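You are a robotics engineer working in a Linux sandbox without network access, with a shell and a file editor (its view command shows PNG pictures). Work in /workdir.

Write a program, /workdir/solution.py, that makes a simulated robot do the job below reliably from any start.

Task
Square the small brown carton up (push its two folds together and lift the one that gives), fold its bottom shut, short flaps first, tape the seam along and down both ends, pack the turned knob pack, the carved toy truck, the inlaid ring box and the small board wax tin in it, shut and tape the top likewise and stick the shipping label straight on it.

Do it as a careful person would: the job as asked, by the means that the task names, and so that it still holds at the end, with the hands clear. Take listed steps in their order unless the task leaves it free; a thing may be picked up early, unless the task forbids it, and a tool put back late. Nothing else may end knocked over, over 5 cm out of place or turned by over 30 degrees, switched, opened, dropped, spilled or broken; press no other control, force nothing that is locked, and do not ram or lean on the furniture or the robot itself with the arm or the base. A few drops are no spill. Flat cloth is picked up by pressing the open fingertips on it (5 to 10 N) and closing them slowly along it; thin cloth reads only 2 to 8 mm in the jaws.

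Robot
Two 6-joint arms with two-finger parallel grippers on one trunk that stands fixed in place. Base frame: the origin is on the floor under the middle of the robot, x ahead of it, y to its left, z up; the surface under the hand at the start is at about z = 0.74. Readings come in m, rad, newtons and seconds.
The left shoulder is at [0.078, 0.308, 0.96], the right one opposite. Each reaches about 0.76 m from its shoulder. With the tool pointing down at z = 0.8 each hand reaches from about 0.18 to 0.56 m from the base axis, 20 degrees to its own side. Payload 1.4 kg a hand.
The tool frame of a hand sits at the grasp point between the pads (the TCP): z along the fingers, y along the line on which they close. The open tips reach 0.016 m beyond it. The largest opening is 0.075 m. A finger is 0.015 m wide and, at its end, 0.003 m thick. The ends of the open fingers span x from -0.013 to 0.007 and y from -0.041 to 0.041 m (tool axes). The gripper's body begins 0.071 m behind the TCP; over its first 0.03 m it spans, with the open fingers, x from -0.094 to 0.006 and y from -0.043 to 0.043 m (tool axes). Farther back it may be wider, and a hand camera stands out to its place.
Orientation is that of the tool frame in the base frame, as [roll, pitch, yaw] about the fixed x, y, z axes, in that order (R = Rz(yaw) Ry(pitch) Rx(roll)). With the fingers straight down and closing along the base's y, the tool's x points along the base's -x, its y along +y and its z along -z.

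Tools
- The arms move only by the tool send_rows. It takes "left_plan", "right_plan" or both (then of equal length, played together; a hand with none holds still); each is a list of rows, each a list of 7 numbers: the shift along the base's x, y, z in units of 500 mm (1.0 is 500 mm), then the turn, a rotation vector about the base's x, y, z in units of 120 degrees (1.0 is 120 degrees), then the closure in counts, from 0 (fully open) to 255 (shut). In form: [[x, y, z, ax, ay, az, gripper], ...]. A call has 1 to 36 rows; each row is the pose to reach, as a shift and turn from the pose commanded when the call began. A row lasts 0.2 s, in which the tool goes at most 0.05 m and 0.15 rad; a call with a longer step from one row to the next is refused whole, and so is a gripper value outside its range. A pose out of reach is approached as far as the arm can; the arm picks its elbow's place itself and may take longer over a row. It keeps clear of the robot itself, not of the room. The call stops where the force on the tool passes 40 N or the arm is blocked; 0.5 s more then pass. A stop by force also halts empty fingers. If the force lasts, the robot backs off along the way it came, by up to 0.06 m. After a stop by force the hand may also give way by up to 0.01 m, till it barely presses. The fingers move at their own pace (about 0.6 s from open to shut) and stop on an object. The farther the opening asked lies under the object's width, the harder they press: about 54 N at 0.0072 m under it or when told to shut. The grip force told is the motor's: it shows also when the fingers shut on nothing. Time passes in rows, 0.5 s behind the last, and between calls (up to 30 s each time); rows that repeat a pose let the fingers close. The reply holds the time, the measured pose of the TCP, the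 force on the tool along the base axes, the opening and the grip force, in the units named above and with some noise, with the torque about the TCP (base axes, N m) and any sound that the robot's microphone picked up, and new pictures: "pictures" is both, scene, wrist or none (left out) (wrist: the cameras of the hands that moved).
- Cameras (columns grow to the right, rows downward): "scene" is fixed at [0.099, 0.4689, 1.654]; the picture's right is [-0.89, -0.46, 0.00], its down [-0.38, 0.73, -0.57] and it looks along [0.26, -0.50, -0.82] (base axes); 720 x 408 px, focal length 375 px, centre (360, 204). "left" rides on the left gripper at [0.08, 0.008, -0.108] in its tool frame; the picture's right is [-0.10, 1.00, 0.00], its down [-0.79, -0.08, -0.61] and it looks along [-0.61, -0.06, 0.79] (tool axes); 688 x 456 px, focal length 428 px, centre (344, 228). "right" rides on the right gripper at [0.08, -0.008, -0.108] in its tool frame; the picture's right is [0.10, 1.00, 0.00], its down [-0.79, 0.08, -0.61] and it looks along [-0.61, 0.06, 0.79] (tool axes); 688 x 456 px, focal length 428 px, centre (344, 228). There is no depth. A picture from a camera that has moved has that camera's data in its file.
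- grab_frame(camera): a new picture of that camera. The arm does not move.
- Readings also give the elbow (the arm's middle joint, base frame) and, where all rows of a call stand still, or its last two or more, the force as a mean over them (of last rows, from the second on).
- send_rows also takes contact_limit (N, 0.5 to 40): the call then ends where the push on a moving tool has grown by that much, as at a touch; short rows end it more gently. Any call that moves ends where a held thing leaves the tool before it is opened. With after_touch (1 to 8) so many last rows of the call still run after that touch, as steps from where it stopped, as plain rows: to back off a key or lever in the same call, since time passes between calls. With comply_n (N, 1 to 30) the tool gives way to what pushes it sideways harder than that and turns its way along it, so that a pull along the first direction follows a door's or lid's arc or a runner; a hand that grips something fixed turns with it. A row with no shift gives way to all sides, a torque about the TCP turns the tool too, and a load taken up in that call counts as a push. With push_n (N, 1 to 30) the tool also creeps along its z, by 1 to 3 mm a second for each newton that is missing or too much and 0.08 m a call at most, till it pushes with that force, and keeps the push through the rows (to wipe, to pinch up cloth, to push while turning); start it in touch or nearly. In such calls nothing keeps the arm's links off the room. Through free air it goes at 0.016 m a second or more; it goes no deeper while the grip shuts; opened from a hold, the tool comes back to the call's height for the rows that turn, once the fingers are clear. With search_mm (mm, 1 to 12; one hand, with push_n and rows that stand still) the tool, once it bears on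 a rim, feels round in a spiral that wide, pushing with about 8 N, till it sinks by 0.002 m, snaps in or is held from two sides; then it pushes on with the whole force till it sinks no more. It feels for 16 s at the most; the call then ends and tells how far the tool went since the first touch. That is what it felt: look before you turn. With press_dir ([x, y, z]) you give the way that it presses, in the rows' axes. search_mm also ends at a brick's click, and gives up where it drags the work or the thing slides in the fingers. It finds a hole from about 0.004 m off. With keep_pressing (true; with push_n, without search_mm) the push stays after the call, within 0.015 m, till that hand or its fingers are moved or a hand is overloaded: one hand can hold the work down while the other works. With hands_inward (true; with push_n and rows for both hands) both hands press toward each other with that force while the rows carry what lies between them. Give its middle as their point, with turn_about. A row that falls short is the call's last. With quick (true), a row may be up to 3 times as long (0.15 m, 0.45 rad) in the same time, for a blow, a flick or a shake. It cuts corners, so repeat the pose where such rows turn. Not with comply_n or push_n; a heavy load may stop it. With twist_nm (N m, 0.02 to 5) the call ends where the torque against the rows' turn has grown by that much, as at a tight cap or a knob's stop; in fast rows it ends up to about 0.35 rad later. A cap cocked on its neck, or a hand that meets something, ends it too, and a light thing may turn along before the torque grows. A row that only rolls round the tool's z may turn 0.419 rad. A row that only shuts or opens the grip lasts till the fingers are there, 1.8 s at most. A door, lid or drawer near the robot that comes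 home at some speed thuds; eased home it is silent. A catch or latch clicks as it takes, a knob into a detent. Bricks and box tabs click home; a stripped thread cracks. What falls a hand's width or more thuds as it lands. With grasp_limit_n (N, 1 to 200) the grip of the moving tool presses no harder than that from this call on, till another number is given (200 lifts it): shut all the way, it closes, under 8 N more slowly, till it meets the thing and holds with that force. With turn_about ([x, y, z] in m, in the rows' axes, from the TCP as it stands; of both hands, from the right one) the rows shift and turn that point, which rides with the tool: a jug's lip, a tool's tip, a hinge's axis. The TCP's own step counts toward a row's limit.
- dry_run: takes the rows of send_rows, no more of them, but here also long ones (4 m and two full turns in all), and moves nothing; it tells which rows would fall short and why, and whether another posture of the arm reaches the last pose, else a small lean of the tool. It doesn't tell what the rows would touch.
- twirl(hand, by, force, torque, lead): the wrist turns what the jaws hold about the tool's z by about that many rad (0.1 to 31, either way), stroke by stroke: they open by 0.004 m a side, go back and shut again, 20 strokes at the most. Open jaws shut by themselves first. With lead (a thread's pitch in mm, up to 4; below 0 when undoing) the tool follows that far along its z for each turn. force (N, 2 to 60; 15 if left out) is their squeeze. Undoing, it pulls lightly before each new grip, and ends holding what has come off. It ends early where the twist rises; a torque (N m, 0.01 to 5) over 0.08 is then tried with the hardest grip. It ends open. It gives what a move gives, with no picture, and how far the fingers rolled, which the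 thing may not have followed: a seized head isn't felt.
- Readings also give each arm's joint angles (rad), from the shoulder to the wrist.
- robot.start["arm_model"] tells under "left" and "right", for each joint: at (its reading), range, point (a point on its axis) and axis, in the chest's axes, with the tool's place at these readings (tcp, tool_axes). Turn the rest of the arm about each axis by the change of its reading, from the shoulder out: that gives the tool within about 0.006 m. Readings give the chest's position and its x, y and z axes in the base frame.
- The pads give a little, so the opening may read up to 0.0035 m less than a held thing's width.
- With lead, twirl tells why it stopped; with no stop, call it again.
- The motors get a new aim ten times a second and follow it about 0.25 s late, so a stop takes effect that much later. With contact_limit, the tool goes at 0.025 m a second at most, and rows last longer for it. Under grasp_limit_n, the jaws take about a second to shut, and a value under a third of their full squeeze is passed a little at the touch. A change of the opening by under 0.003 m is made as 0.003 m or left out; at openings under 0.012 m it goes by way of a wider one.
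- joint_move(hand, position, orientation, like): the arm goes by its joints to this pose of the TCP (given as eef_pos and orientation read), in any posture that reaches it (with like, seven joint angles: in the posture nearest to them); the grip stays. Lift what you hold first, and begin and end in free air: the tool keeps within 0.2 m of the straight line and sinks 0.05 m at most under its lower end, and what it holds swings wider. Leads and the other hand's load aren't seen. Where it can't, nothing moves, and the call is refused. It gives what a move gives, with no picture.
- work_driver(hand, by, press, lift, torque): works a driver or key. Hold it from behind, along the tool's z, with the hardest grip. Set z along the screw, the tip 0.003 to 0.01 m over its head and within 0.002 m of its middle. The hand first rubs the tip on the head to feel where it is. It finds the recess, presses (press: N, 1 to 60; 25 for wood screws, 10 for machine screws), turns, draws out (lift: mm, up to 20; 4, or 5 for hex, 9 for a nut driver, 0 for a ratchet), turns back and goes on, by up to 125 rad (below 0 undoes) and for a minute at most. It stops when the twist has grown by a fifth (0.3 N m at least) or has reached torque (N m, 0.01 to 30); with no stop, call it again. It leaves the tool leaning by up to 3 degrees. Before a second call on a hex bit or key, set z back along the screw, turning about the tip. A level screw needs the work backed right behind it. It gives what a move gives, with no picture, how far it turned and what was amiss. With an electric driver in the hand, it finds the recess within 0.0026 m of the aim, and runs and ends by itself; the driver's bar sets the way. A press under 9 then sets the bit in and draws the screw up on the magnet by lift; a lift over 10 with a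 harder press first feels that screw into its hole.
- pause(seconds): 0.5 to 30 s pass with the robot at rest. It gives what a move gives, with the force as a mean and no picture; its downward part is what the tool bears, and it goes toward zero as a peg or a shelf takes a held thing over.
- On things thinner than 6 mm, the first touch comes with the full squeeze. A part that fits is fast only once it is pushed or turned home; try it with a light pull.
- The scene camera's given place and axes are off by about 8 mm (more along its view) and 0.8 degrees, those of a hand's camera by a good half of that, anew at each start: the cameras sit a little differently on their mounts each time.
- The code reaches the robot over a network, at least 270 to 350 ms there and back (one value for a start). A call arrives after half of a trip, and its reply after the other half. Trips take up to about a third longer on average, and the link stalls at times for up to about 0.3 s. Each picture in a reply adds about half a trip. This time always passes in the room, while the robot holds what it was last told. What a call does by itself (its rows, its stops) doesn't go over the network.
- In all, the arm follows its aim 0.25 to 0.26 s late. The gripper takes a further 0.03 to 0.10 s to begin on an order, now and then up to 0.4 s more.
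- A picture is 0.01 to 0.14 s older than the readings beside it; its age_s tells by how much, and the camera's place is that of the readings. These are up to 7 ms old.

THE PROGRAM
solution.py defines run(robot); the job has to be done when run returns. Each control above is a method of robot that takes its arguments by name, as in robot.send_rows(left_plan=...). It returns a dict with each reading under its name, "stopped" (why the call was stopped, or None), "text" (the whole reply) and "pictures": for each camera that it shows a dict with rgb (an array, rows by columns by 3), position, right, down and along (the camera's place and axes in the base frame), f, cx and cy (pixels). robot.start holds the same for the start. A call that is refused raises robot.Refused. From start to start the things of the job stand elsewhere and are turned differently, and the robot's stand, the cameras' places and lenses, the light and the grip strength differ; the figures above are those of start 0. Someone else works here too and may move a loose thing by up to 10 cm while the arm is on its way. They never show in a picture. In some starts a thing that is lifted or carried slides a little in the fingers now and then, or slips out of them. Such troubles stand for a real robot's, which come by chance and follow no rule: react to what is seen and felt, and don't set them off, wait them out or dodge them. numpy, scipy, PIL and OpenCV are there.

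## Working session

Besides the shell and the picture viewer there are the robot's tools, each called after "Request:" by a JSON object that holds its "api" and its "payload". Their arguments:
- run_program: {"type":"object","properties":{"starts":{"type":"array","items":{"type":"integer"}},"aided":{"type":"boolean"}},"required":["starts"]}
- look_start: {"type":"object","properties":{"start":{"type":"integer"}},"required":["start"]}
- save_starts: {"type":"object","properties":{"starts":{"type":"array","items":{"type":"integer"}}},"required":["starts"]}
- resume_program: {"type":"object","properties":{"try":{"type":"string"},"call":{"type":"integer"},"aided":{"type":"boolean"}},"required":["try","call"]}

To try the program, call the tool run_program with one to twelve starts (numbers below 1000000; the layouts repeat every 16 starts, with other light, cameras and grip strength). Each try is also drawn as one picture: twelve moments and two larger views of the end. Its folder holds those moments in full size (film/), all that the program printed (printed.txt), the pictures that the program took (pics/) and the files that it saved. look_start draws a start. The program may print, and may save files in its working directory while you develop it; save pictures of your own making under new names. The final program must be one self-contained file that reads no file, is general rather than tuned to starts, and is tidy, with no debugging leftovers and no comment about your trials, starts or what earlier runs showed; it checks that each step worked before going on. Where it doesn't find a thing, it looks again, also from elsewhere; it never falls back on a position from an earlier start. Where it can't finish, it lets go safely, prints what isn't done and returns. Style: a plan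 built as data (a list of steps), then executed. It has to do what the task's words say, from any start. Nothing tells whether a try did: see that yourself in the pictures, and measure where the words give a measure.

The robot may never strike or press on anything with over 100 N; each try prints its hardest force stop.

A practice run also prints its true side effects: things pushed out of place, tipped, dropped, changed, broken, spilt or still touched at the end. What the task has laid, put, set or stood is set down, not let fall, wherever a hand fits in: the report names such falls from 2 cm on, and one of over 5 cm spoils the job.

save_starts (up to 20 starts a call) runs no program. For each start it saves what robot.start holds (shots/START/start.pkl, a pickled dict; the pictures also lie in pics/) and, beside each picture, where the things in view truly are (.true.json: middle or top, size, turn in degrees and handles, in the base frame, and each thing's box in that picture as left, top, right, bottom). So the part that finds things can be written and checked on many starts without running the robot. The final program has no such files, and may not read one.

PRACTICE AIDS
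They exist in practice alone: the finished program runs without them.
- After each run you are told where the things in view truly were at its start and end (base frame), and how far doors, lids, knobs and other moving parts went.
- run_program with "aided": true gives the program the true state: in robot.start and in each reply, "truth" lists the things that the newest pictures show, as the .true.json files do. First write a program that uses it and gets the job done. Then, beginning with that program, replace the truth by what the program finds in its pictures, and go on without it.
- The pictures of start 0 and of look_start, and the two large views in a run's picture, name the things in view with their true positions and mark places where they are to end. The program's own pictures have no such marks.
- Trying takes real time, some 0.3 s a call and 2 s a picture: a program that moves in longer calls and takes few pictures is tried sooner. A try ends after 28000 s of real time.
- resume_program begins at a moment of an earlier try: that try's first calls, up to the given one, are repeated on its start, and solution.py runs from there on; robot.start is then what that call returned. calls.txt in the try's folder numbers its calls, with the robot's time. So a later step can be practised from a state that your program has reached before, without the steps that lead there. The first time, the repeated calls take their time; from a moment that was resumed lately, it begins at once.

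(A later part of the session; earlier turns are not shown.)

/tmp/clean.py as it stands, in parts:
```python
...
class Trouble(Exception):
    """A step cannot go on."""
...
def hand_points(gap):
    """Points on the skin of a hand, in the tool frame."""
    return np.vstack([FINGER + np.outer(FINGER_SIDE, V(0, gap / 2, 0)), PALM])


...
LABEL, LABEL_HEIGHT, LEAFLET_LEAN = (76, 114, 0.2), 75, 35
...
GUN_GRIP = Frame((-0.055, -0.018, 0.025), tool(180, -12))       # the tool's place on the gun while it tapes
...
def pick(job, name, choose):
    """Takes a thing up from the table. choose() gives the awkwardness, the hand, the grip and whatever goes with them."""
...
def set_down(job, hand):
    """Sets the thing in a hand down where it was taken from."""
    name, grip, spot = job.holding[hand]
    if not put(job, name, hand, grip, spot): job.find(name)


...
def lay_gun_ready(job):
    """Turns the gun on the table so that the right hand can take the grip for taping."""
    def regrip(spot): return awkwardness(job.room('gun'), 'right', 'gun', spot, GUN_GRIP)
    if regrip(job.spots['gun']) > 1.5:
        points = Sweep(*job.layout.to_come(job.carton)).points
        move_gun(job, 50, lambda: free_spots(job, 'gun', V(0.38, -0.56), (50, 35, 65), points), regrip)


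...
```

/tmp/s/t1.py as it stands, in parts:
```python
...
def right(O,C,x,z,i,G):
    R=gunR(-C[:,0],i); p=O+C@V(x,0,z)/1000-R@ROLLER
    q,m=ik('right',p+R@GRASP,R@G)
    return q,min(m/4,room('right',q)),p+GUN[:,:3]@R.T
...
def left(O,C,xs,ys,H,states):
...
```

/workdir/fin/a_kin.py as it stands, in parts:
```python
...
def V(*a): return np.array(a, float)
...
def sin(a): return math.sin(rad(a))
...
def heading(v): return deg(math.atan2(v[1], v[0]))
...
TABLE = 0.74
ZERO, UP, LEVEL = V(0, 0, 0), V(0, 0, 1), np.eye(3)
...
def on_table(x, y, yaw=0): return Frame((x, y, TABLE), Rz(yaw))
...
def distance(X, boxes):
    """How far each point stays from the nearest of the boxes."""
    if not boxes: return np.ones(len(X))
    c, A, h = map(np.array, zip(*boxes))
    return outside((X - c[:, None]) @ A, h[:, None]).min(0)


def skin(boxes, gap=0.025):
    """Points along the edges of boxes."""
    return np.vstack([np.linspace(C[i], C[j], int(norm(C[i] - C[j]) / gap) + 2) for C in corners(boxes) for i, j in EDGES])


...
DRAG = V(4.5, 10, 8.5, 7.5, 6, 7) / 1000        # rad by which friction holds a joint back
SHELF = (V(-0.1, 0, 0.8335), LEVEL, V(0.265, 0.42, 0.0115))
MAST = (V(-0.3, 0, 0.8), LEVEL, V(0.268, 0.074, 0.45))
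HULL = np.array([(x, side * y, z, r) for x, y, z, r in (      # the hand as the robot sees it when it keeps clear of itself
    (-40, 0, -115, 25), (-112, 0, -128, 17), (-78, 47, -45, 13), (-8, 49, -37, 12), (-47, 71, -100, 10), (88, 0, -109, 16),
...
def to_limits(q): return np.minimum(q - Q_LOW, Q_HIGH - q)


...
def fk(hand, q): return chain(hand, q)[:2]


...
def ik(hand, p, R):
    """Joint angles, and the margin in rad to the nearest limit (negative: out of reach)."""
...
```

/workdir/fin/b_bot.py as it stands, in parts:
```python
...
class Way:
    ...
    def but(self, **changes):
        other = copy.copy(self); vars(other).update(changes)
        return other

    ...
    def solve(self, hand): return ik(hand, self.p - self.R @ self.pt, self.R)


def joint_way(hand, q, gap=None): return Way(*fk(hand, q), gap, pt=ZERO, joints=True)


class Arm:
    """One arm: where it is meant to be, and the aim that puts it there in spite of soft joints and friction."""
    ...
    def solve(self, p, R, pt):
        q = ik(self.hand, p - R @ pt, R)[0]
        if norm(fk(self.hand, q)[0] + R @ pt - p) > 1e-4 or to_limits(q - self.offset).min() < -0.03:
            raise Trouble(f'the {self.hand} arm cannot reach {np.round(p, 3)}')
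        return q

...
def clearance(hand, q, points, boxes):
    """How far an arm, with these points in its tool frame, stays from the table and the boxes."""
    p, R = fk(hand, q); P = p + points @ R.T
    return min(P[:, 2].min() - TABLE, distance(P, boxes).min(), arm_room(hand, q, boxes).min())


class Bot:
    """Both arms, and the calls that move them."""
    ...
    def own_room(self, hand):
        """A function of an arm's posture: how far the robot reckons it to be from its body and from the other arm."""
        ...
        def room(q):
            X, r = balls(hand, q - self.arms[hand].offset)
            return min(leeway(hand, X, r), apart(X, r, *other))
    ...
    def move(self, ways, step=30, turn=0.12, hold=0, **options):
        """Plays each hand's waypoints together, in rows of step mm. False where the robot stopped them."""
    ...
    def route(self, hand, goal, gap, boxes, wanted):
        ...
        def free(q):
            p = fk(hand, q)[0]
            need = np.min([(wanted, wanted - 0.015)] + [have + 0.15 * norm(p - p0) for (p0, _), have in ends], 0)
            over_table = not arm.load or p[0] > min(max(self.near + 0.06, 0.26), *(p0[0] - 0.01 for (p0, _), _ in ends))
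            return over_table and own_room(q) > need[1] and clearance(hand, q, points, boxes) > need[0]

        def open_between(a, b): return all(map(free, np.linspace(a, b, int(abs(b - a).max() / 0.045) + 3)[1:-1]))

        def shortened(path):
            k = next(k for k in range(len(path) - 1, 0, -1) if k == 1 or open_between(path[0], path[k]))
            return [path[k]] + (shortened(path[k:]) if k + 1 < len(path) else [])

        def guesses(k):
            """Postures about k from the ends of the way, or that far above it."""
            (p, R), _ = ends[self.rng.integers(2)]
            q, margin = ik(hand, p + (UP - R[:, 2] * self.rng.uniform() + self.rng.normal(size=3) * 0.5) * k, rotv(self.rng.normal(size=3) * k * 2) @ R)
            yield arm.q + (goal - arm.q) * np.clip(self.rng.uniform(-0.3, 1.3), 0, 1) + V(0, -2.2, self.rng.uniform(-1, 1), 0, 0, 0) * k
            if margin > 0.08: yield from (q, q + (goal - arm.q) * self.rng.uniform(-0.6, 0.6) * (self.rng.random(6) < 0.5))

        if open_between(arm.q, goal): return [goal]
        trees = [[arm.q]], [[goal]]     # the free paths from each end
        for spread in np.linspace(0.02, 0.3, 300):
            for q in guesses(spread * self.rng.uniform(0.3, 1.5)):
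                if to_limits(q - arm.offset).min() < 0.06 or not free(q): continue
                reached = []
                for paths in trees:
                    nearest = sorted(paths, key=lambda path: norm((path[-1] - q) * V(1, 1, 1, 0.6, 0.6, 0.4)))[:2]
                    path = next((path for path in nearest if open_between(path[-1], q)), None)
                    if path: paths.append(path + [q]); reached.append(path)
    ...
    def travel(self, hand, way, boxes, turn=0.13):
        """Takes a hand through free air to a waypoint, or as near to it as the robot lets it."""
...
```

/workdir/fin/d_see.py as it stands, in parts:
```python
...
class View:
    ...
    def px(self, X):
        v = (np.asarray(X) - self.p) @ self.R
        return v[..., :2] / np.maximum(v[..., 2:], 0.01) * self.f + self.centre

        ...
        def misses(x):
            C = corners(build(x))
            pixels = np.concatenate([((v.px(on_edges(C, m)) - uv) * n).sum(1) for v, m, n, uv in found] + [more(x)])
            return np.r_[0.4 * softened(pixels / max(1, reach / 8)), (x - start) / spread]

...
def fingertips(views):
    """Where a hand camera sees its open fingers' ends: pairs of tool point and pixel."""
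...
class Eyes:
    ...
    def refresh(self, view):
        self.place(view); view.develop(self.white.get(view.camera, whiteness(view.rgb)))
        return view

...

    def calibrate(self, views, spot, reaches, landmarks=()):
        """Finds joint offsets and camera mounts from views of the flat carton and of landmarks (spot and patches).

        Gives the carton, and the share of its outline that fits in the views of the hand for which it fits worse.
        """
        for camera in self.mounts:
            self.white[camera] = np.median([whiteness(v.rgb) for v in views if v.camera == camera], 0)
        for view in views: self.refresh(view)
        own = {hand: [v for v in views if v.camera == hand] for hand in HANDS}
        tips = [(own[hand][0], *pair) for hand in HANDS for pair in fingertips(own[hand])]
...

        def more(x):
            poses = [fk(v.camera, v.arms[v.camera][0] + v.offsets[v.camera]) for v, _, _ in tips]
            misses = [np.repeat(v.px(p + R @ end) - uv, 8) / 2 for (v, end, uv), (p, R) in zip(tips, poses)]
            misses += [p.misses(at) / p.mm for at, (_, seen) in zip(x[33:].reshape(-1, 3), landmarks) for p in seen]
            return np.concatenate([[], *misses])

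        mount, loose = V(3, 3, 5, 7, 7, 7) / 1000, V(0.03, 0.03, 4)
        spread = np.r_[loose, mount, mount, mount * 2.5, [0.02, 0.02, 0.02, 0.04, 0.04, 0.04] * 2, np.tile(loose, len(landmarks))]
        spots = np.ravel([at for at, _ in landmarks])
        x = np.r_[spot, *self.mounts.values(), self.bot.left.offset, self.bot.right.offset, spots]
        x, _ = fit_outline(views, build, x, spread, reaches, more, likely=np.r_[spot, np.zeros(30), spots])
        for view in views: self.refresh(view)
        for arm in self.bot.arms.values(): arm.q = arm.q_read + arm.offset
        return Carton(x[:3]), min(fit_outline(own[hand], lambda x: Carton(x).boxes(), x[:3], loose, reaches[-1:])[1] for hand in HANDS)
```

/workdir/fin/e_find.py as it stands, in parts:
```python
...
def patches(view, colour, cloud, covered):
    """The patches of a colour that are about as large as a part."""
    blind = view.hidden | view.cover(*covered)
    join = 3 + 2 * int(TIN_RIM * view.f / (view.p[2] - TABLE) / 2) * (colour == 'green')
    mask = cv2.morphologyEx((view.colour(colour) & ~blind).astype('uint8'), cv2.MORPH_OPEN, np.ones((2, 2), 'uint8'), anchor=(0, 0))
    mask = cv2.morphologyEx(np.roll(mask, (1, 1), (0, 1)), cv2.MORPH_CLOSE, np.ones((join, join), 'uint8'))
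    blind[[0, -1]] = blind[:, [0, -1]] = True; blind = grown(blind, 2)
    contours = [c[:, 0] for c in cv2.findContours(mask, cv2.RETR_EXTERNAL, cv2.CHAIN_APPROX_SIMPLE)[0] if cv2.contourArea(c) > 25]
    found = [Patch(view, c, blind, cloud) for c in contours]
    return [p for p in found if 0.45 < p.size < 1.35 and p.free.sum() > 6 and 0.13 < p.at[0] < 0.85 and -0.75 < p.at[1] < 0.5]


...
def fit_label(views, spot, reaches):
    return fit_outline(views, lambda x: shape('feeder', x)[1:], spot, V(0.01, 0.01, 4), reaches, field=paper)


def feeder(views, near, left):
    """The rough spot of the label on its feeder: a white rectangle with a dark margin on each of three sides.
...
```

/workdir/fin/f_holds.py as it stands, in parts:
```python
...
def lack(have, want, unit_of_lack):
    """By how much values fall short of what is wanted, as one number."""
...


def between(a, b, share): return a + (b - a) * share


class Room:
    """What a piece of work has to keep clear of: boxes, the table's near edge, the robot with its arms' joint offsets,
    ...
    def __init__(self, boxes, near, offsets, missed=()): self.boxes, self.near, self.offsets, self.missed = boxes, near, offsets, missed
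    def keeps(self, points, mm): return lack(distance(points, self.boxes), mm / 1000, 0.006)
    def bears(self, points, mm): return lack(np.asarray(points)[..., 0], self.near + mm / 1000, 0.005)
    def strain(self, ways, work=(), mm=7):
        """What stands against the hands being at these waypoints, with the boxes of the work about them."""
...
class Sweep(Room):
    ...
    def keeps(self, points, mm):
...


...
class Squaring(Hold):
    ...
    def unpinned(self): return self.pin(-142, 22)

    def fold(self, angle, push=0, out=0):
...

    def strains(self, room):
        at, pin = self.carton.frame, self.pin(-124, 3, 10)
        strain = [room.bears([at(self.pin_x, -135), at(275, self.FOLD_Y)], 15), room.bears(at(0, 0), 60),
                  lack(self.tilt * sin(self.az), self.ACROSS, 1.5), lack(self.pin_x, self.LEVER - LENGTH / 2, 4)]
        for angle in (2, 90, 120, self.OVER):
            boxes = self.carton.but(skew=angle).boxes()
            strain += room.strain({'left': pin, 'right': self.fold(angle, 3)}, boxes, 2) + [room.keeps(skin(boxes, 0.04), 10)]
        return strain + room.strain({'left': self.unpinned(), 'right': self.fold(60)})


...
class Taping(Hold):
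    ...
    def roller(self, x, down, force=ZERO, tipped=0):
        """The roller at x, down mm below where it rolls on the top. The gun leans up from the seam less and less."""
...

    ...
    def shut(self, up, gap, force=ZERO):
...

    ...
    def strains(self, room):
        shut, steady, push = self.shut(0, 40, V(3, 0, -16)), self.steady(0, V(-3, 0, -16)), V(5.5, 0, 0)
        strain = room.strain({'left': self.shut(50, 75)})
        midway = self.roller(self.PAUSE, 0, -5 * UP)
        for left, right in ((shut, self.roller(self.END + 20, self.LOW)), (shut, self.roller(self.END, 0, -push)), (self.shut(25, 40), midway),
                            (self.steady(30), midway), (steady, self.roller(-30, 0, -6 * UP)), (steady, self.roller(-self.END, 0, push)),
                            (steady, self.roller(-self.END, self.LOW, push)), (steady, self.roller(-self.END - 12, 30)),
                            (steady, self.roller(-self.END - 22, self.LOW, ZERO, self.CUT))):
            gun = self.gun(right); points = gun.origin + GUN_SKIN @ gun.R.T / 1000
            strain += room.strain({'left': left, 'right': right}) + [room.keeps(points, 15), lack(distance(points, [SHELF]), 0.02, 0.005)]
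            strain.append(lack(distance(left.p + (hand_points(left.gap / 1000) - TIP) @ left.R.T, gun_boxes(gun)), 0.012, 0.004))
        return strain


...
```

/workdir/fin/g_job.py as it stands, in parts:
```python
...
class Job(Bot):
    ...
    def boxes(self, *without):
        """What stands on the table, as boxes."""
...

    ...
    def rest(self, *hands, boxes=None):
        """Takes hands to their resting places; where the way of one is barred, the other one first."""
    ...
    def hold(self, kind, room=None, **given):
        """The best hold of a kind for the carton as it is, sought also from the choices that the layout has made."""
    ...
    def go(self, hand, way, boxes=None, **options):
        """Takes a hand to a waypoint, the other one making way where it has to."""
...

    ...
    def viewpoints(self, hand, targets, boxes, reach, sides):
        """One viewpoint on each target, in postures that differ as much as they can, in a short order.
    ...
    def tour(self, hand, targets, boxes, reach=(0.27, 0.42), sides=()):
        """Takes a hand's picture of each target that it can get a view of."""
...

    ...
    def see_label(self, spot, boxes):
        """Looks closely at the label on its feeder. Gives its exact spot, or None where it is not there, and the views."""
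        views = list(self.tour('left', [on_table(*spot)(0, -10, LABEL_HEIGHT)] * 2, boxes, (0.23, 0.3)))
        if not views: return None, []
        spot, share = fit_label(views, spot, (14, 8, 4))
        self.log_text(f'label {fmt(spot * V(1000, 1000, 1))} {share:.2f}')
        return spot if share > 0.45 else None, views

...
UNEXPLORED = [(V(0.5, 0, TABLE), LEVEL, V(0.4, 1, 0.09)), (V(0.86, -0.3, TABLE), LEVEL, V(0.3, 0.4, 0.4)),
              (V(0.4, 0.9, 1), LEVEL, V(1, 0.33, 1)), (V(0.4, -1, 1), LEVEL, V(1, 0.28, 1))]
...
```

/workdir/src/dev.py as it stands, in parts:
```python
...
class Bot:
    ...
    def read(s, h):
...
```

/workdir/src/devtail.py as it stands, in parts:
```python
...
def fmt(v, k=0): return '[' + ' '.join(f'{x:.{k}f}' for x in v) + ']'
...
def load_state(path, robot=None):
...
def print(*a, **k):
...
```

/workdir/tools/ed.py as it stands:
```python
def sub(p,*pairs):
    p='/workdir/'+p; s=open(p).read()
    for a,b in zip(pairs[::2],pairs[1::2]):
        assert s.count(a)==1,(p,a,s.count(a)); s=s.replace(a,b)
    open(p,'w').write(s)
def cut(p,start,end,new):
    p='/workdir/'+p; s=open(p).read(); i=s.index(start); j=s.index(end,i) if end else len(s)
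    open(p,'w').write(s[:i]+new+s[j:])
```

```bash
cd /workdir && grep -l "held thing left" runs/*/log.txt | while read f; do grep -n "held thing left" $f | while IFS= read l; do n=$(echo "$l" | grep -o '#[0-9]*' | head -1 | tr -d '#'); d=$(dirname $f); echo "$(basename $d) #$n $(echo "$l" | grep -o 'row [0-9]* ([a-z]*') | $(grep -E "^ *$n[ :.]" $d/calls.txt | head -1 | cut -c1-90) | $(tail -1 $f | cut -c1-60)"; done; done; head -5 runs/102_start73/calls.txt; ls -d runs/*_start* | wc -l; sed -n 262,297p runs/102_start73/log.txt | cut -c1-160
```

```text
094_start17 #882 row 33 (right | 882 2077.9 s send_rows | FAILED 18 press the label down #979: the label is not to be 
099_start24 #543 row 5 (left | 543 1334.2 s send_rows | FAILED 13 fold the short top flaps #849: a short flap does n
099_start31 #60 row 5 (right | 60 149.1 s send_rows | FAILED 8 stand it on its bottom #512: there is no way to mov
099_start31 #409 row 28 (right | 409 959.3 s send_rows | FAILED 8 stand it on its bottom #512: there is no way to mov
100_start53 #320 row 4 (right | 320 791.5 s send_rows | 20 take the hands clear #827 cpu0 real2167 m268 
101_start62 #548 row 4 (right |  | #984 r[26 2 134] F[-0 -1 2] 
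102_start73 #399 row 5 (left | 399 1013.1 s send_rows | FAILED 15 tape the top #733: the gun is not to be seen
102_start73 #627 row 36 (right | 627 1579.2 s send_rows | FAILED 15 tape the top #733: the gun is not to be seen
102_start76 #437 row 5 (left | 437 1089.1 s send_rows | 20 take the hands clear #914 cpu0 real2555 m300 
102_start78 #543 row 24 (right | 543 1425.2 s send_rows | 20 take the hands clear #959 cpu0 real2767 m300 
102_start78 #703 row 7 (right | 703 1847.0 s send_rows | 20 take the hands clear #959 cpu0 real2767 m300 
102_start81 #583 row 36 (right | 583 1484.5 s send_rows | FAILED 15 tape the top #720: the gun is not to be seen
102_start88 #567 row 31 (right | 567 1408.5 s send_rows | 20 take the hands clear #1003 cpu0 real2575 m491 
102_start88 #596 row 5 (right | 596 1462.1 s send_rows | 20 take the hands clear #1003 cpu0 real2575 m491 
102_start88 #734 row 5 (right | 734 1798.0 s send_rows | 20 take the hands clear #1003 cpu0 real2575 m491 
1 2.4 s send_rows
2 5.3 s send_rows
3 5.7 s grab_frame
4 8.0 s send_rows
5 8.3 s grab_frame
167
  see #478 [414 -127 -40] 0.91 n3 sk90 [-2 4 3 -0] err[-4 3 2]2
12 pack the wax tin #478 cpu9 real1371 m297 lW=88 c[464 -73 792]-42/90
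  ShortFolding 36 39 17 1 -20 19 -3 -13 -107 14 | 0.4
  [-5 -5] [-0.1 -0.0] [0 1];  [11 12] [1.3 1.1] [2 3] 13 13;  [23 32] [1.1 0.7] [3 4] 24 32;a0/6  [36 52] [0.9 0.5] [4 -5] 37 53;a6/11  [53 69] [0.6 0.5] [0 -6]
13 fold the short top flaps #506 cpu4 real1444 m297 
  LongFolding -1 49 36 19 -76 42 -4 -51 | 0.2
  [-4 -5] [-0.1 -0.0] [6 1] 87;  [16 12] [0.8 1.1] [0 4] 15 14 87;  [39 27] [0.5 0.6] [-2 -1] 28 35 88;  [61 42] [0.6 0.7] [-6 -2] 41 55 88;  [71 56] [0.8 0.6] 
14 fold the long top flaps #531 cpu3 real1501 m297 
#544 r[262 -401 70] F[-0 0 0] g55 bt=45 ft=50 lt=90 lW=88 rt=88 c[468 -76 792]-41/90
#545 r[260 -399 51] F[-0 0 0] g55 
#546 r[266 -401 53] F[-0 0 -0] g55 
#547 r[263 -391 26] F[-0 0 0] g55 
#548 r[264 -391 26] F[-0 -0 0] g22 
#549 r[265 -390 80] F[-0 -0 0] g22 
  Taping 83 40.00 -62 28 -26 52 -44 29 -59 | 0.1
#551 l[-63 -0 167] F[0 -0 -0] 
#552 l[-63 -1 167] F[0 -0 -0] 
#555 r[157 20 259] F[1 1 1] g22 
#556 l[-66 -3 138] F[1 0 -3] bt=53 ft=54 lt=90 lW=88 rt=89 c[468 -76 792]-41/90
#557 l[-67 -6 106] F[0 1 -9] g39 bt=90 ft=90 lt=90 lW=88 rt=90 c[470 -74 792]-42/90
#558 l[-68 -7 104] F[0 1 -13] g39 
#559 r[119 1 53] F[-5 0 -1] g22 l[-67 -6 104] F[3 1 -16] g39  heard: rip
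#560 r[118 1 82] F[-5 -1 0] g22  heard: rip
#561 r[119 0 89] F[-4 -1 1] g22 
#562 r[119 0 95] F[-4 -1 1] g22 
#563 r[113 1 105] F[-4 1 -1] g22 
#564 r[75 -6 109] F[1 1 -6] g22 l[-69 -8 103] F[-0 1 -15] g39  heard: rip
#565 r[52 -7 109] F[-0 0 -5] g22  heard: rip
#566 l[-65 -4 125] F[-0 1 2] g40 
#567 l[-31 52 100] F[-0 0 -15] 
#568 r[-99 -9 108] F[-0 0 -4] g22  heard: rip, snap
#569 r[-135 -1 82] F[1 1 0] g22 
#570 r[-117 -4 86] F[5 1 -0] g22 l[-33 50 100] F[-3 1 -16]  heard: rip
#571 r[-118 -1 51] F[5 -1 0] g22  heard: rip
#572 r[-123 2 51] F[6 1 -2] g22  heard: snap
#573 r[-146 -1 47] F[1 1 -1] g22 l[-32 51 100] F[-0 0 -16] grep: runs/101_start62/calls.txt: No such file or directory
```

```bash
cd /workdir && cat tools/dr.py; cat /tmp/a4.py; sed -n 128,200p fin/a_kin.py
```

```text
# dry run of steps FIRST..LAST from a saved state, with an ideal robot
exec(open('/workdir/tools/L.py').read());import dry2
job=load_state(f'/workdir/runs/{sys.argv[1]}/s{sys.argv[2]}.pkl');st=dict(time_s=0)
for h,a in job.arms.items(): st.update({h+'_eef_pos':a.sent[0],h+'_orientation':Rotation.from_matrix(a.sent[1]).as_euler('xyz'),h+'_finger_gap':0.0026})
job.robot=dry2.R(st);job.reply=st;job.see_carton=lambda *a,**k:(setattr(job,'doubts',[]),[])[1];job.eyes.look=lambda c:None;job.spot_of=lambda name,*a:job.spots[name];T1=Arm.take;Arm.take=lambda s,r:(T1(s,r),setattr(s,'gap',25))[0];job.settle=lambda *a,**k:None
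if not hasattr(job.layout,'choices'): job.layout.choices=None
if len(sys.argv)>4: exec(open(sys.argv[4]).read())
for k,(what,step,*args) in enumerate(PLAN):
    if int(sys.argv[2])<=k<=int(sys.argv[3]): step(job,*args);print(k,what,round(job.reply['time_s']))
exec(open('/workdir/tools/lays.py').read())
for r in sys.argv[1].split(','):
    job=load_state(f'/workdir/runs/{r}/s1.pkl');t=time.time();job.log_hold=lambda h:None;del job.views
    print('==',r,int(r.split('start')[1])%16,end=' ');arrange(job)
    print('      ',show(next(job.layout.holds())[1].__class__.suited(fixtures(job),next(job.layout.holds())[1].choices,carton=Carton(job.layout.flat))),*[f'{type(h).__name__[:4]}:{why(h,fixtures(job),0.9)}' for _,h in job.layout.holds() if why(h,fixtures(job),0.9)],'cpu',round(time.time()-t),flush=True)
    ball = wrist - A[:, 2] * WRIST
    return (ball + R @ WRIST_TO_TCP, R, np.array([base, start, elbow, wrist, ball, ball]),
            np.array([V(0, 0, -s), Z[:, 1], Z[:, 1], Z[:, 1], s * A[:, 0], s * B[:, 2]]))


def fk(hand, q): return chain(hand, q)[:2]


def jacobian(hand, q, pt=ZERO):
    """How the tool point pt moves with each joint."""
    p, R, points, axes = chain(hand, q)
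    return np.cross(axes, p + R @ pt - points).T


def ik(hand, p, R):
    """Joint angles, and the margin in rad to the nearest limit (negative: out of reach)."""
    s = SIDE[hand]; w = p - R @ WRIST_TO_TCP - shoulder(hand)
    yaw = math.atan2(w[1], w[0]); M = Rz(-deg(yaw)) @ R @ DOWN
    swing = -math.asin(max(-1, min(1, M[1, 2]))); pitch = math.atan2(M[0, 2], M[2, 2])
    x = math.hypot(w[0], w[1]) - 0.02 + WRIST * math.sin(pitch); z = w[2] + WRIST * math.cos(pitch)
    d = math.hypot(x, z)
    bend = math.acos(max(-1, min(1, (d * d - UPPER ** 2 - FORE ** 2) / (2 * UPPER * FORE))))
    lift = math.atan2(x, z) - math.atan2(FORE * math.sin(bend), UPPER + FORE * math.cos(bend))
    q = V(-s * yaw, lift, bend + FORE_UP, pitch - lift - bend - FORE_UP + math.pi, s * swing + math.pi / 2,
          s * math.atan2(M[1, 0], M[1, 1]))
    return q, min(to_limits(q).min(), (UPPER + FORE - d - 0.01) * 6)


def links(hand, q):
    """The arm without its hand as balls: their middles and radii. The last is the motor that juts out of the wrist."""
    _, _, P, axes = chain(hand, q)
    middles = [P[2], 0.55 * P[2] + 0.45 * P[3], 0.22 * P[2] + 0.78 * P[3], P[3], P[4], P[4] + SIDE[hand] * axes[4] * 0.07]
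    return np.array(middles), V(0.04, 0.05, 0.04, 0.045, 0.036, 0.038)


def balls(hand, q):
    """Arm and hand as the balls that the robot keeps clear of itself."""
    (p, R), (X, r) = fk(hand, q), links(hand, q)
    return np.vstack([X[:5], p + HULL[:, :3] @ R.T]), np.r_[r[:5], HULL[:, 3]]


def arm_room(hand, q, boxes):
    """How far each of an arm's links stays from the boxes."""
    X, r = links(hand, q)
    return distance(X, boxes) - r


def leeway(hand, X, r):
    """How far an arm's balls stay from the robot's own body, beyond the gap that the robot keeps."""
    post = outside(X - shoulder(hand) + UP * 0.08, UP * 0.08) - 0.057
    return (np.minimum(distance(X, [SHELF, MAST]), post) - r).min() - 0.011


def apart(X, r, Y, s):
    """How far two arms' balls stay from each other, beyond the gap that the robot keeps."""
    return (norm(X[:, None] - Y, axis=2) - r[:, None] - s).min() - 0.016


def finger_points(gap, side, backs=(0, 10, 20, 32, 44, 56, 70, 87)):
    """Points on the skin of one finger, these mm behind its end, in the tool frame."""
    P = []
    for back in backs:
        flare = min(3 + 0.18 * min(back, 20) + 0.65 * max(back - 20, 0), 30)
        for x in np.linspace(-max(9, 8 + back * 0.98), 6, 2 + back // 20):
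            P += [(x, side * (gap * 500 + y), 16 - back) for y in (0, flare)]
    return np.array(P) / 1000


PALM = np.array([(x, y, z) for z in (-71, -101) for x in np.linspace(-94, 6, 6) for y in (-43, -22, 0, 22, 43)]
                + [(-44 + 31 * cos(a), 31 * sin(a), z) for z in (-120, -145, -170) for a in range(0, 360, 45)]
                + [(x, 0, -128 + x / 8) for x in (0, 20, 40, 60)]
                + [(80 + x, y, -108 + z) for x in (-18, 18) for y in (-22, 22) for z in (-22, 8)]) / 1000
FINGER, FINGER_SIDE = np.vstack([finger_points(0, -1), finger_points(0, 1)]), np.repeat((-1, 1), len(finger_points(0, 1)))
```

```bash
cd /workdir && python3 - <<'E'
exec(open('/workdir/tools/ed.py').read())
sub('fin/a_kin.py',"SHELF = (V(-0.1, 0, 0.8335), LEVEL, V(0.265, 0.42, 0.0115))\n","SHELF = (V(-0.1, 0, 0.8335), LEVEL, V(0.265, 0.42, 0.0115))\nOVERHANG = (V(-0.1, 0, 0.81), LEVEL, V(0.265, 0.42, 0.035))     # the shelf with what is under it\n")
sub('fin/f_holds.py',"lack(distance(points, self.boxes), mm / 1000, 0.006)","lack(distance(points, [*self.boxes, OVERHANG]), mm / 1000, 0.006)",
"""        return strain + room.strain({'left': self.unpinned(), 'right': self.fold(60)})
""","""        strain += [room.keeps(skin(self.carton.but(skew=angle).boxes(), 0.04), 10) for angle in (20, 35, 55)]
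        return strain + room.strain({'left': self.unpinned(), 'right': self.fold(60)})
""",
" + [room.keeps(points, 15), lack(distance(points, [SHELF]), 0.02, 0.005)]"," + [room.keeps(points, 17)]")
sub('fin/d_see.py',"def calibrate(self, views, spot, reaches, landmarks=()):","def calibrate(self, views, spot, reaches):",
"from views of the flat carton and of landmarks (spot and patches).","from views of the flat carton and of the fingertips.",
"""            misses = [np.repeat(v.px(p + R @ end) - uv, 8) / 2 for (v, end, uv), (p, R) in zip(tips, poses)]
            misses += [p.misses(at) / p.mm for at, (_, seen) in zip(x[33:].reshape(-1, 3), landmarks) for p in seen]
            return np.concatenate([[], *misses])
""","""            return np.ravel([np.repeat(v.px(p + R @ end) - uv, 8) / 2 for (v, end, uv), (p, R) in zip(tips, poses)])
""",""" * 2, np.tile(loose, len(landmarks))]
        spots = np.ravel([at for at, _ in landmarks])
        x = np.r_[spot, *self.mounts.values(), self.bot.left.offset, self.bot.right.offset, spots]
""",""" * 2]
        x = np.r_[spot, *self.mounts.values(), self.bot.left.offset, self.bot.right.offset]
""","likely=np.r_[spot, np.zeros(30), spots])","likely=np.r_[spot, np.zeros(30)])")
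sub('fin/e_find.py',"-0.75 < p.at[1] < 0.5","-0.9 < p.at[1] < 0.6")
sub('fin/b_bot.py',"""        if open_between(arm.q, goal): return [goal]
""","""        def arch(height):
            \"\"\"The straight way with its middle raised, where that is free.\"\"\"
            path = [arm.q]
            for share in (0.08, 0.25, 0.5, 0.75, 0.92):
                p, R = fk(hand, between(arm.q, goal, share))
                q, margin = ik(hand, p + UP * height * sin(180 * share) ** 0.5, R)
                if margin < 0.04 or to_limits(q - arm.offset).min() < 0.06 or not free(q): return None
                path.append(q)
            return path + [goal] if all(map(open_between, path, path[1:] + [goal])) else None

        if open_between(arm.q, goal): return [goal]
        for path in filter(None, map(arch, np.arange(0.03, 0.25, 0.03))): return shortened(path)
""")
sub('fin/f_holds.py',"def between(a, b, share): return a + (b - a) * share\n\n\n","")
E
grep -n "^def " fin/a_kin.py | head -30; sed -n 1,45p fin/a_kin.py
```

```text
31:def V(*a): return np.array(a, float)
32:def unit(v): return np.asarray(v, float) / norm(v)
33:def rotv(v): return cv2.Rodrigues(np.asarray(v, float))[0]
34:def logR(R): return Rotation.from_matrix(R).as_rotvec()
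35:def sin(a): return math.sin(rad(a))
36:def cos(a): return math.cos(rad(a))
37:def heading(v): return deg(math.atan2(v[1], v[0]))
38:def wrap(a, period=360): return (a + period / 2) % period - period / 2
39:def Rx(a): c, s = cos(a), sin(a); return np.array([[1, 0, 0], [0, c, -s], [0, s, c]])
40:def Ry(a): c, s = cos(a), sin(a); return np.array([[c, 0, s], [0, 1, 0], [-s, 0, c]])
41:def Rz(a): c, s = cos(a), sin(a); return np.array([[c, -s, 0], [s, c, 0], [0, 0, 1]])
62:def on_table(x, y, yaw=0): return Frame((x, y, TABLE), Rz(yaw))
63:def shifted(spot, x=0, y=0, turn=0): return V(*on_table(*spot)(x, y)[:2], spot[2] + turn)
66:def corners(boxes):
71:def outside(X, half):
77:def distance(X, boxes):
84:def skin(boxes, gap=0.025):
112:def shoulder(hand): return V(0.06, 0.3 * SIDE[hand], 0.96)
113:def to_limits(q): return np.minimum(q - Q_LOW, Q_HIGH - q)
116:def tool(az=0, tilt=0, roll=0):
121:def chain(hand, q):
134:def fk(hand, q): return chain(hand, q)[:2]
137:def jacobian(hand, q, pt=ZERO):
143:def ik(hand, p, R):
157:def links(hand, q):
164:def balls(hand, q):
170:def arm_room(hand, q, boxes):
176:def leeway(hand, X, r):
182:def apart(X, r, Y, s):
187:def finger_points(gap, side, backs=(0, 10, 20, 32, 44, 56, 70, 87)):
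"""Squares up a flat carton, shuts and tapes its bottom, packs it, shuts and tapes its top and labels it.

The work is listed in PLAN at the end of the file. Lengths are metres in the base frame. Places on a
thing are millimetres in that thing's Frame, and angles that are written out are degrees.
"""
import contextlib
import copy
import itertools
import math

import cv2
import numpy as np
from numpy.linalg import norm
from scipy.optimize import least_squares
from scipy.signal import find_peaks
from scipy.spatial.transform import Rotation

rad, deg = math.radians, math.degrees


class Trouble(Exception):
    """A step cannot go on."""


class NoWay(Trouble):
    """A hand's way is barred; it has not moved."""


# ---------------------------------------------------------------- geometry

def V(*a): return np.array(a, float)
def unit(v): return np.asarray(v, float) / norm(v)
def rotv(v): return cv2.Rodrigues(np.asarray(v, float))[0]
def logR(R): return Rotation.from_matrix(R).as_rotvec()
def sin(a): return math.sin(rad(a))
def cos(a): return math.cos(rad(a))
def heading(v): return deg(math.atan2(v[1], v[0]))
def wrap(a, period=360): return (a + period / 2) % period - period / 2
def Rx(a): c, s = cos(a), sin(a); return np.array([[1, 0, 0], [0, c, -s], [0, s, c]])
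def Ry(a): c, s = cos(a), sin(a); return np.array([[c, 0, s], [0, 1, 0], [-s, 0, c]])
def Rz(a): c, s = cos(a), sin(a); return np.array([[c, -s, 0], [s, c, 0], [0, 0, 1]])


TABLE = 0.74
ZERO, UP, LEVEL = V(0, 0, 0), V(0, 0, 1), np.eye(3)
```

```bash
cd /workdir && python3 - <<'E'
exec(open('/workdir/tools/ed.py').read())
sub('fin/a_kin.py',"def heading(v):","def between(a, b, share): return a + (b - a) * share\ndef heading(v):")
sub('fin/g_job.py',"""        views = list(self.tour('left', [on_table(*spot)(0, -10, LABEL_HEIGHT)] * 2, boxes, (0.23, 0.3)))
        if not views: return None, []
""","""        for reach in ((0.23, 0.3), (0.3, 0.4), (0.4, 0.5)):
            views = list(self.tour('left', [on_table(*spot)(0, -10, LABEL_HEIGHT)] * 2, boxes, reach))
            if views: break
        else:
            return None, []
""")
E
cat > /tmp/f2.py <<'E'
exec(open('/workdir/tools/L.py').read())
j=load_state('runs/102_start68/fail.pkl'); vs=[j.eyes.refresh(v) for v in j.views]
s=feeder(vs,j.near,j.sides[1]); print(s, j.T['shipping label']['centre'], j.T['shipping label']['yaw'])
for reach in ((0.23, 0.3), (0.3, 0.4), (0.4, 0.5)):
    print(reach,[fmt(w.p,2) for w in j.viewpoints('left',[on_table(*s)(0,-10,75)]*2,UNEXPLORED,reach,())])
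print(fit_label([v for v in vs if v.camera=='left'],s,(14,8,4)))
E
python3 /tmp/f2.py
cat > /tmp/r1.py <<'E'
exec(open('/workdir/tools/L.py').read())
import re
def mk(job):
    import dry2
    st=dict(time_s=0)
    for h,a in job.arms.items(): st.update({h+'_eef_pos':a.sent[0],h+'_orientation':Rotation.from_matrix(a.sent[1]).as_euler('xyz'),h+'_finger_gap':0.0026})
    job.robot=dry2.R(st);job.reply=st;job.see_carton=lambda *a,**k:(setattr(job,'doubts',[]),[])[1];job.eyes.look=lambda c:None;job.spot_of=lambda name,*a:job.spots[name];job.settle=lambda *a,**k:None
    job.log_hold=lambda h:None; job.log_choice=lambda *a:None
T1=Arm.take;Arm.take=lambda s,r:(T1(s,r),setattr(s,'gap',25))[0]
R0=Bot.route
def route(s,hand,goal,gap,boxes,wanted):
    t=time.time(); path=R0(s,hand,goal,gap,boxes,wanted); a=s.arms[hand]
    if a.load:
        Q=np.vstack([np.linspace(x,y,12) for x,y in zip([a.q]+path,path)]); P=np.array([(lambda p,R:p+R@a.load[0])(*fk(hand,q)) for q in Q])
        print(f' [{len(path)} z{(P[:,2].max()-TABLE)*1000:.0f} x{P[:,0].min():.2f}-{P[:,0].max():.2f} y{P[:,1].min():.2f} {time.time()-t:.0f}s]',end='')
    return path
Bot.route=route
for r in sys.argv[1].split(','):
    job=load_state(f'/workdir/runs/102_start{r}/s15.pkl'); mk(job); print(r,end='')
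    try:
        lay_gun_ready(job); pick(job,'gun',lambda:(0,'right',GUN_GRIP)); hold=job.hold(Taping)
        job.go('left', hold.shut(62, 75)); print(' go',end='')
        job.travel('right', hold.roller(hold.END + 25, hold.LOW), job.boxes('gun'), turn=0.08)
        job.rest('left',boxes=job.boxes('gun')); job.carton=job.carton.but(upper=[90]*4)
        w=hold.roller(-hold.END - 22, -45, ZERO, hold.CUT); job.move({'right':joint_way('right',w.solve('right')[0])}); print(' back',end='')
        set_down(job,'right')
    except Trouble as e: print(e,end='')
    print(flush=True)
E
(python3 /tmp/r1.py 81,73,91,76 >/tmp/o1 & python3 /tmp/r1.py 74,78,77,63,88 > /tmp/o2; wait; cat /tmp/o1 /tmp/o2)
```

```text
[ 7.06e-01 -8.40e-02 -9.20e+01] [0.706, -0.079, 0.815] -91.0
(0.23, 0.3) []
(0.3, 0.4) ['[0.41 0.05 1.06]']
(0.4, 0.5) []
(array([ 7.08647089e-01, -8.30108805e-02, -9.13412645e+01]), np.float64(0.9385245901639344))
81 go [3 z217 x0.39-0.57 y-0.63 0s] back [3 z297 x0.29-0.51 y-0.63 0s]
73 go [2 z531 x0.41-0.57 y-0.53 0s] back [4 z307 x0.29-0.45 y-0.53 0s]
91 go [3 z195 x0.36-0.59 y-0.58 0s] back [3 z292 x0.29-0.43 y-0.54 0s]
76 go [3 z390 x0.41-0.57 y-0.55 0s] back [3 z291 x0.30-0.46 y-0.55 0s]
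74 go [3 z223 x0.41-0.58 y-0.55 1s] back [4 z309 x0.28-0.45 y-0.55 0s]
78 go [2 z226 x0.32-0.53 y-0.55 0s] back [3 z291 x0.30-0.46 y-0.54 0s]
77 go [2 z523 x0.39-0.60 y-0.55 0s] back [3 z292 x0.29-0.43 y-0.55 0s]
63 go [3 z211 x0.40-0.56 y-0.54 0s] back [3 z291 x0.30-0.46 y-0.54 0s]
88 go [2 z254 x0.41-0.57 y-0.54 0s] back [3 z291 x0.30-0.46 y-0.54 0s]
```

```bash
cd /workdir && python3 - <<'E'
exec(open('/workdir/tools/ed.py').read())
sub('fin/b_bot.py',"""        def arch(height):
            \"\"\"The straight way with its middle raised, where that is free.\"\"\"""","""        def arch(bulge):
            \"\"\"The straight way with its middle shifted by bulge, where that is free.\"\"\"""",
"p + UP * height * sin(180 * share) ** 0.5","p + bulge * sin(180 * share) ** 0.5",
"""        for path in filter(None, map(arch, np.arange(0.03, 0.25, 0.03))): return shortened(path)
""","""        bulges = (V(-back, 0, up) for up in np.arange(0.03, 0.22, 0.03) for back in (0, 0.04, 0.08, 0.12))
        for path in filter(None, map(arch, bulges)): return shortened(path)
""")
E
(python3 /tmp/r1.py 81,73,91,76 >/tmp/o1 & python3 /tmp/r1.py 74,78,77,63,88 > /tmp/o2; wait; cat /tmp/o1 /tmp/o2)
L=$(for l in 3 1 4 5 11 13 0 2; do ls -d runs/10[012]_start*/s1.pkl | python3 -c "
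import sys
r=[x.split('/')[1] for x in sys.stdin if int(x.split('start')[1].split('/')[0])%16==$l]; print(r[-1] if r else '')"; done | tr '\n' ' '); echo $L; set -- $L; (python3 /tmp/a4.py $1,$2,$3,$4 > /tmp/o1 & python3 /tmp/a4.py $5,$6,$7 > /tmp/o2; wait; cat /tmp/o1 /tmp/o2)
```

```text
81 go [3 z217 x0.39-0.57 y-0.63 0s] back [3 z297 x0.29-0.51 y-0.63 0s]
73 go [2 z531 x0.41-0.57 y-0.53 0s] back [4 z307 x0.29-0.45 y-0.53 0s]
91 go [3 z195 x0.36-0.59 y-0.58 0s] back [3 z292 x0.29-0.43 y-0.54 0s]
76 go [3 z390 x0.41-0.57 y-0.55 0s] back [4 z303 x0.30-0.42 y-0.55 0s]
74 go [3 z223 x0.41-0.58 y-0.55 1s] back [4 z309 x0.28-0.45 y-0.55 0s]
78 go [2 z226 x0.32-0.53 y-0.55 0s] back [4 z303 x0.30-0.41 y-0.54 0s]
77 go [2 z523 x0.39-0.60 y-0.55 0s] back [3 z292 x0.29-0.43 y-0.55 0s]
63 go [3 z211 x0.40-0.56 y-0.54 0s] back [4 z298 x0.30-0.41 y-0.54 0s]
88 go [2 z254 x0.41-0.57 y-0.54 0s] back [4 z300 x0.30-0.42 y-0.54 0s]
102_start83 102_start81 100_start52 101_start69 102_start91 102_start77 101_start64 102_start66
== 102_start83 3   layout [390 -326 -124] [385 -179 -52] [368 -217 -92] [349 -220 -100] [5.9 0.8]
       pin_x=-39 az=50 tilt=37 fold_az=180 fold_tilt=29 | 0.5 cpu 83
== 102_start81 1   layout [433 -245 -116] [407 -169 -41] [425 -183 -81] [421 -180 -94] [0.7]
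       pin_x=-25 az=75 tilt=35 fold_az=180 fold_tilt=29 | 0.2 cpu 34
== 100_start52 4   layout [490 -117 -93] [432 -106 -44] [444 -105 -86] [440 -110 -92] [0.4]
       pin_x=-25 az=75 tilt=35 fold_az=180 fold_tilt=29 | 0.0 cpu 35
== 101_start69 5   layout [463 -177 -98] [412 -113 -43] [427 -110 -87] [425 -111 -95] [5.1 0.2]
       pin_x=-25 az=75 tilt=35 fold_az=180 fold_tilt=29 | 0.1 cpu 63
== 102_start91 11   layout [462 -239 -110] [411 -144 -43] [426 -164 -75] [427 -177 -94] [0.5]
       pin_x=-25 az=75 tilt=35 fold_az=180 fold_tilt=29 | 0.1 cpu 49
== 102_start77 13   layout [434 -250 -109] [415 -166 -43] [425 -206 -82] [415 -206 -94] [0.8]
       pin_x=-25 az=75 tilt=35 fold_az=180 fold_tilt=29 | 0.1 cpu 41
== 101_start64 0   layout [467 -195 -102] [413 -106 -42] [427 -99 -82] [427 -93 -96] [0.3]
       pin_x=-25 az=75 tilt=35 fold_az=180 fold_tilt=29 | 0.1 cpu 51
```

```bash
cd /workdir && cat > /tmp/r2.py <<'E'
src=open('/tmp/r1.py').read().split('for r in sys.argv')[0]; exec(src)
def route(s,hand,goal,gap,boxes,wanted):
    a=s.arms[hand]
    if a.load and abs(goal-a.q).max()>1:
        print('\n',fmt(np.degrees(a.q)),fmt(np.degrees(goal)))
        pts=np.vstack([hand_points(0.022),a.held]); own=s.own_room(hand)
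        for b in (V(0,0,0),V(0,0,.06),V(0,0,.12),V(-.08,0,.12),V(0,0,.2)):
            o=''
            for share in (0,0.08,0.25,0.5,0.75,0.92,1):
                p,R=fk(hand,between(a.q,goal,share)); q,m=ik(hand,p+b*max(sin(180*share),0)**.5,R)
                o+=f' | {min(m,to_limits(q-a.offset).min()):.2f} {clearance(hand,q,pts,boxes)*1000:.0f} {own(q)*1000:.0f}'
            print(b,o)
        raise Trouble('')
    return R0(s,hand,goal,gap,boxes,wanted)
Bot.route=route
exec('for r in sys.argv'+open('/tmp/r1.py').read().split('for r in sys.argv')[1])
E
python3 /tmp/r2.py 73,77,76
```

```text
73 go
 [-55 47 78 58 78 75] [-6 14 117 -21 37 -23]
[0. 0. 0.]  | 0.42 55 171 | 0.46 54 171 | 0.56 48 169 | 0.73 -1 167 | 0.79 3 165 | 0.67 4 106 | 0.61 24 76
[0.   0.   0.06]  | 0.42 55 171 | 0.42 84 170 | 0.47 86 168 | 0.59 4 166 | 0.78 3 163 | 0.67 4 118 | 0.61 24 76
[0.   0.   0.12]  | 0.42 55 171 | 0.36 114 170 | 0.34 109 168 | 0.41 46 165 | 0.62 1 163 | 0.67 4 124 | 0.61 24 76
[-0.08  0.    0.12]  | 0.42 55 171 | 0.47 114 168 | 0.54 103 165 | 0.70 82 161 | 0.74 23 149 | 0.65 -0 94 | 0.61 24 76
[0.  0.  0.2]  | 0.42 55 171 | 0.27 154 169 | 0.13 145 168 | 0.11 110 167 | 0.36 40 163 | 0.67 14 133 | 0.61 24 76

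77 go
 [-59 46 79 58 79 72] [-14 15 113 -13 29 -30]
[0. 0. 0.]  | 0.43 55 171 | 0.47 56 171 | 0.56 44 169 | 0.71 1 167 | 0.68 5 160 | 0.53 -1 107 | 0.46 24 78
[0.   0.   0.06]  | 0.43 55 171 | 0.43 86 170 | 0.47 58 168 | 0.56 5 166 | 0.68 5 164 | 0.53 -1 113 | 0.46 24 78
[0.   0.   0.12]  | 0.43 55 171 | 0.37 116 170 | 0.34 85 168 | 0.38 49 166 | 0.56 -1 163 | 0.53 -1 116 | 0.46 24 78
[-0.08  0.    0.12]  | 0.43 55 171 | 0.46 116 168 | 0.50 94 165 | 0.64 83 162 | 0.62 23 151 | 0.50 -1 101 | 0.46 24 78
[0.  0.  0.2]  | 0.43 55 171 | 0.28 144 169 | 0.13 130 168 | 0.09 118 167 | 0.31 45 164 | 0.53 11 117 | 0.46 24 78

76 go
 [-56 50 73 60 78 74] [-4 13 118 -23 41 -20]
[0. 0. 0.]  | 0.34 55 171 | 0.39 54 171 | 0.51 47 169 | 0.69 17 167 | 0.84 1 164 | 0.73 9 113 | 0.68 24 82
[0.   0.   0.06]  | 0.34 55 171 | 0.35 84 170 | 0.41 97 168 | 0.55 25 166 | 0.77 1 163 | 0.73 9 125 | 0.68 24 82
[0.   0.   0.12]  | 0.34 55 171 | 0.29 114 170 | 0.29 133 168 | 0.37 54 165 | 0.60 8 162 | 0.73 9 128 | 0.68 24 82
[-0.08  0.    0.12]  | 0.34 55 171 | 0.42 114 169 | 0.51 120 165 | 0.67 85 161 | 0.79 24 158 | 0.71 -2 105 | 0.68 24 82
[0.  0.  0.2]  | 0.34 55 171 | 0.20 153 170 | 0.08 164 169 | 0.08 114 167 | 0.35 43 163 | 0.73 18 133 | 0.68 24 82
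```

```bash
cd /workdir && python3 - <<'E'
exec(open('/workdir/tools/ed.py').read())
cut('fin/b_bot.py',"        def arch(bulge):","        trees = ",'''        def arch(up, back):
            """The straight way raised by up, and with its middle drawn back towards the robot, where that is free."""
            path = [arm.q]
            for share in np.linspace(0, 1, 5):
                p, R = fk(hand, between(arm.q, goal, share))
                q, margin = ik(hand, p + V(-back * sin(180 * share), 0, up), R)
                if margin > 0.04 and to_limits(q - arm.offset).min() > 0.06 and free(q): path.append(q)
            return path + [goal] if all(map(open_between, path, path[1:] + [goal])) else None

        if open_between(arm.q, goal): return [goal]
        for path in filter(None, itertools.starmap(arch, itertools.product(np.arange(0.03, 0.22, 0.03), (0, 0.06, 0.12)))): return shortened(path)
''')
E
(python3 /tmp/r1.py 81,73,91,76 >/tmp/o1 & python3 /tmp/r1.py 74,78,77,63,88 > /tmp/o2; wait; cat /tmp/o1 /tmp/o2)
```

```text
81 go [3 z358 x0.46-0.56 y-0.63 1s] back [3 z311 x0.29-0.51 y-0.64 0s]
73 go [3 z358 x0.41-0.57 y-0.53 1s] back [3 z326 x0.29-0.44 y-0.54 0s]
91 go [3 z358 x0.39-0.56 y-0.54 0s] back [4 z304 x0.28-0.40 y-0.54 0s]
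76 go [3 z357 x0.41-0.58 y-0.55 1s] back [3 z323 x0.30-0.46 y-0.55 0s]
74 go [3 z327 x0.41-0.57 y-0.55 0s] back [4 z298 x0.28-0.42 y-0.55 0s]
78 go [3 z328 x0.41-0.54 y-0.54 0s] back [3 z322 x0.30-0.44 y-0.55 0s]
77 go [3 z358 x0.39-0.57 y-0.55 1s] back [3 z313 x0.29-0.42 y-0.55 0s]
63 go [3 z328 x0.40-0.57 y-0.54 0s] back [4 z317 x0.30-0.46 y-0.54 0s]
88 go [3 z327 x0.41-0.57 y-0.54 0s] back [3 z319 x0.30-0.46 y-0.54 0s]
```

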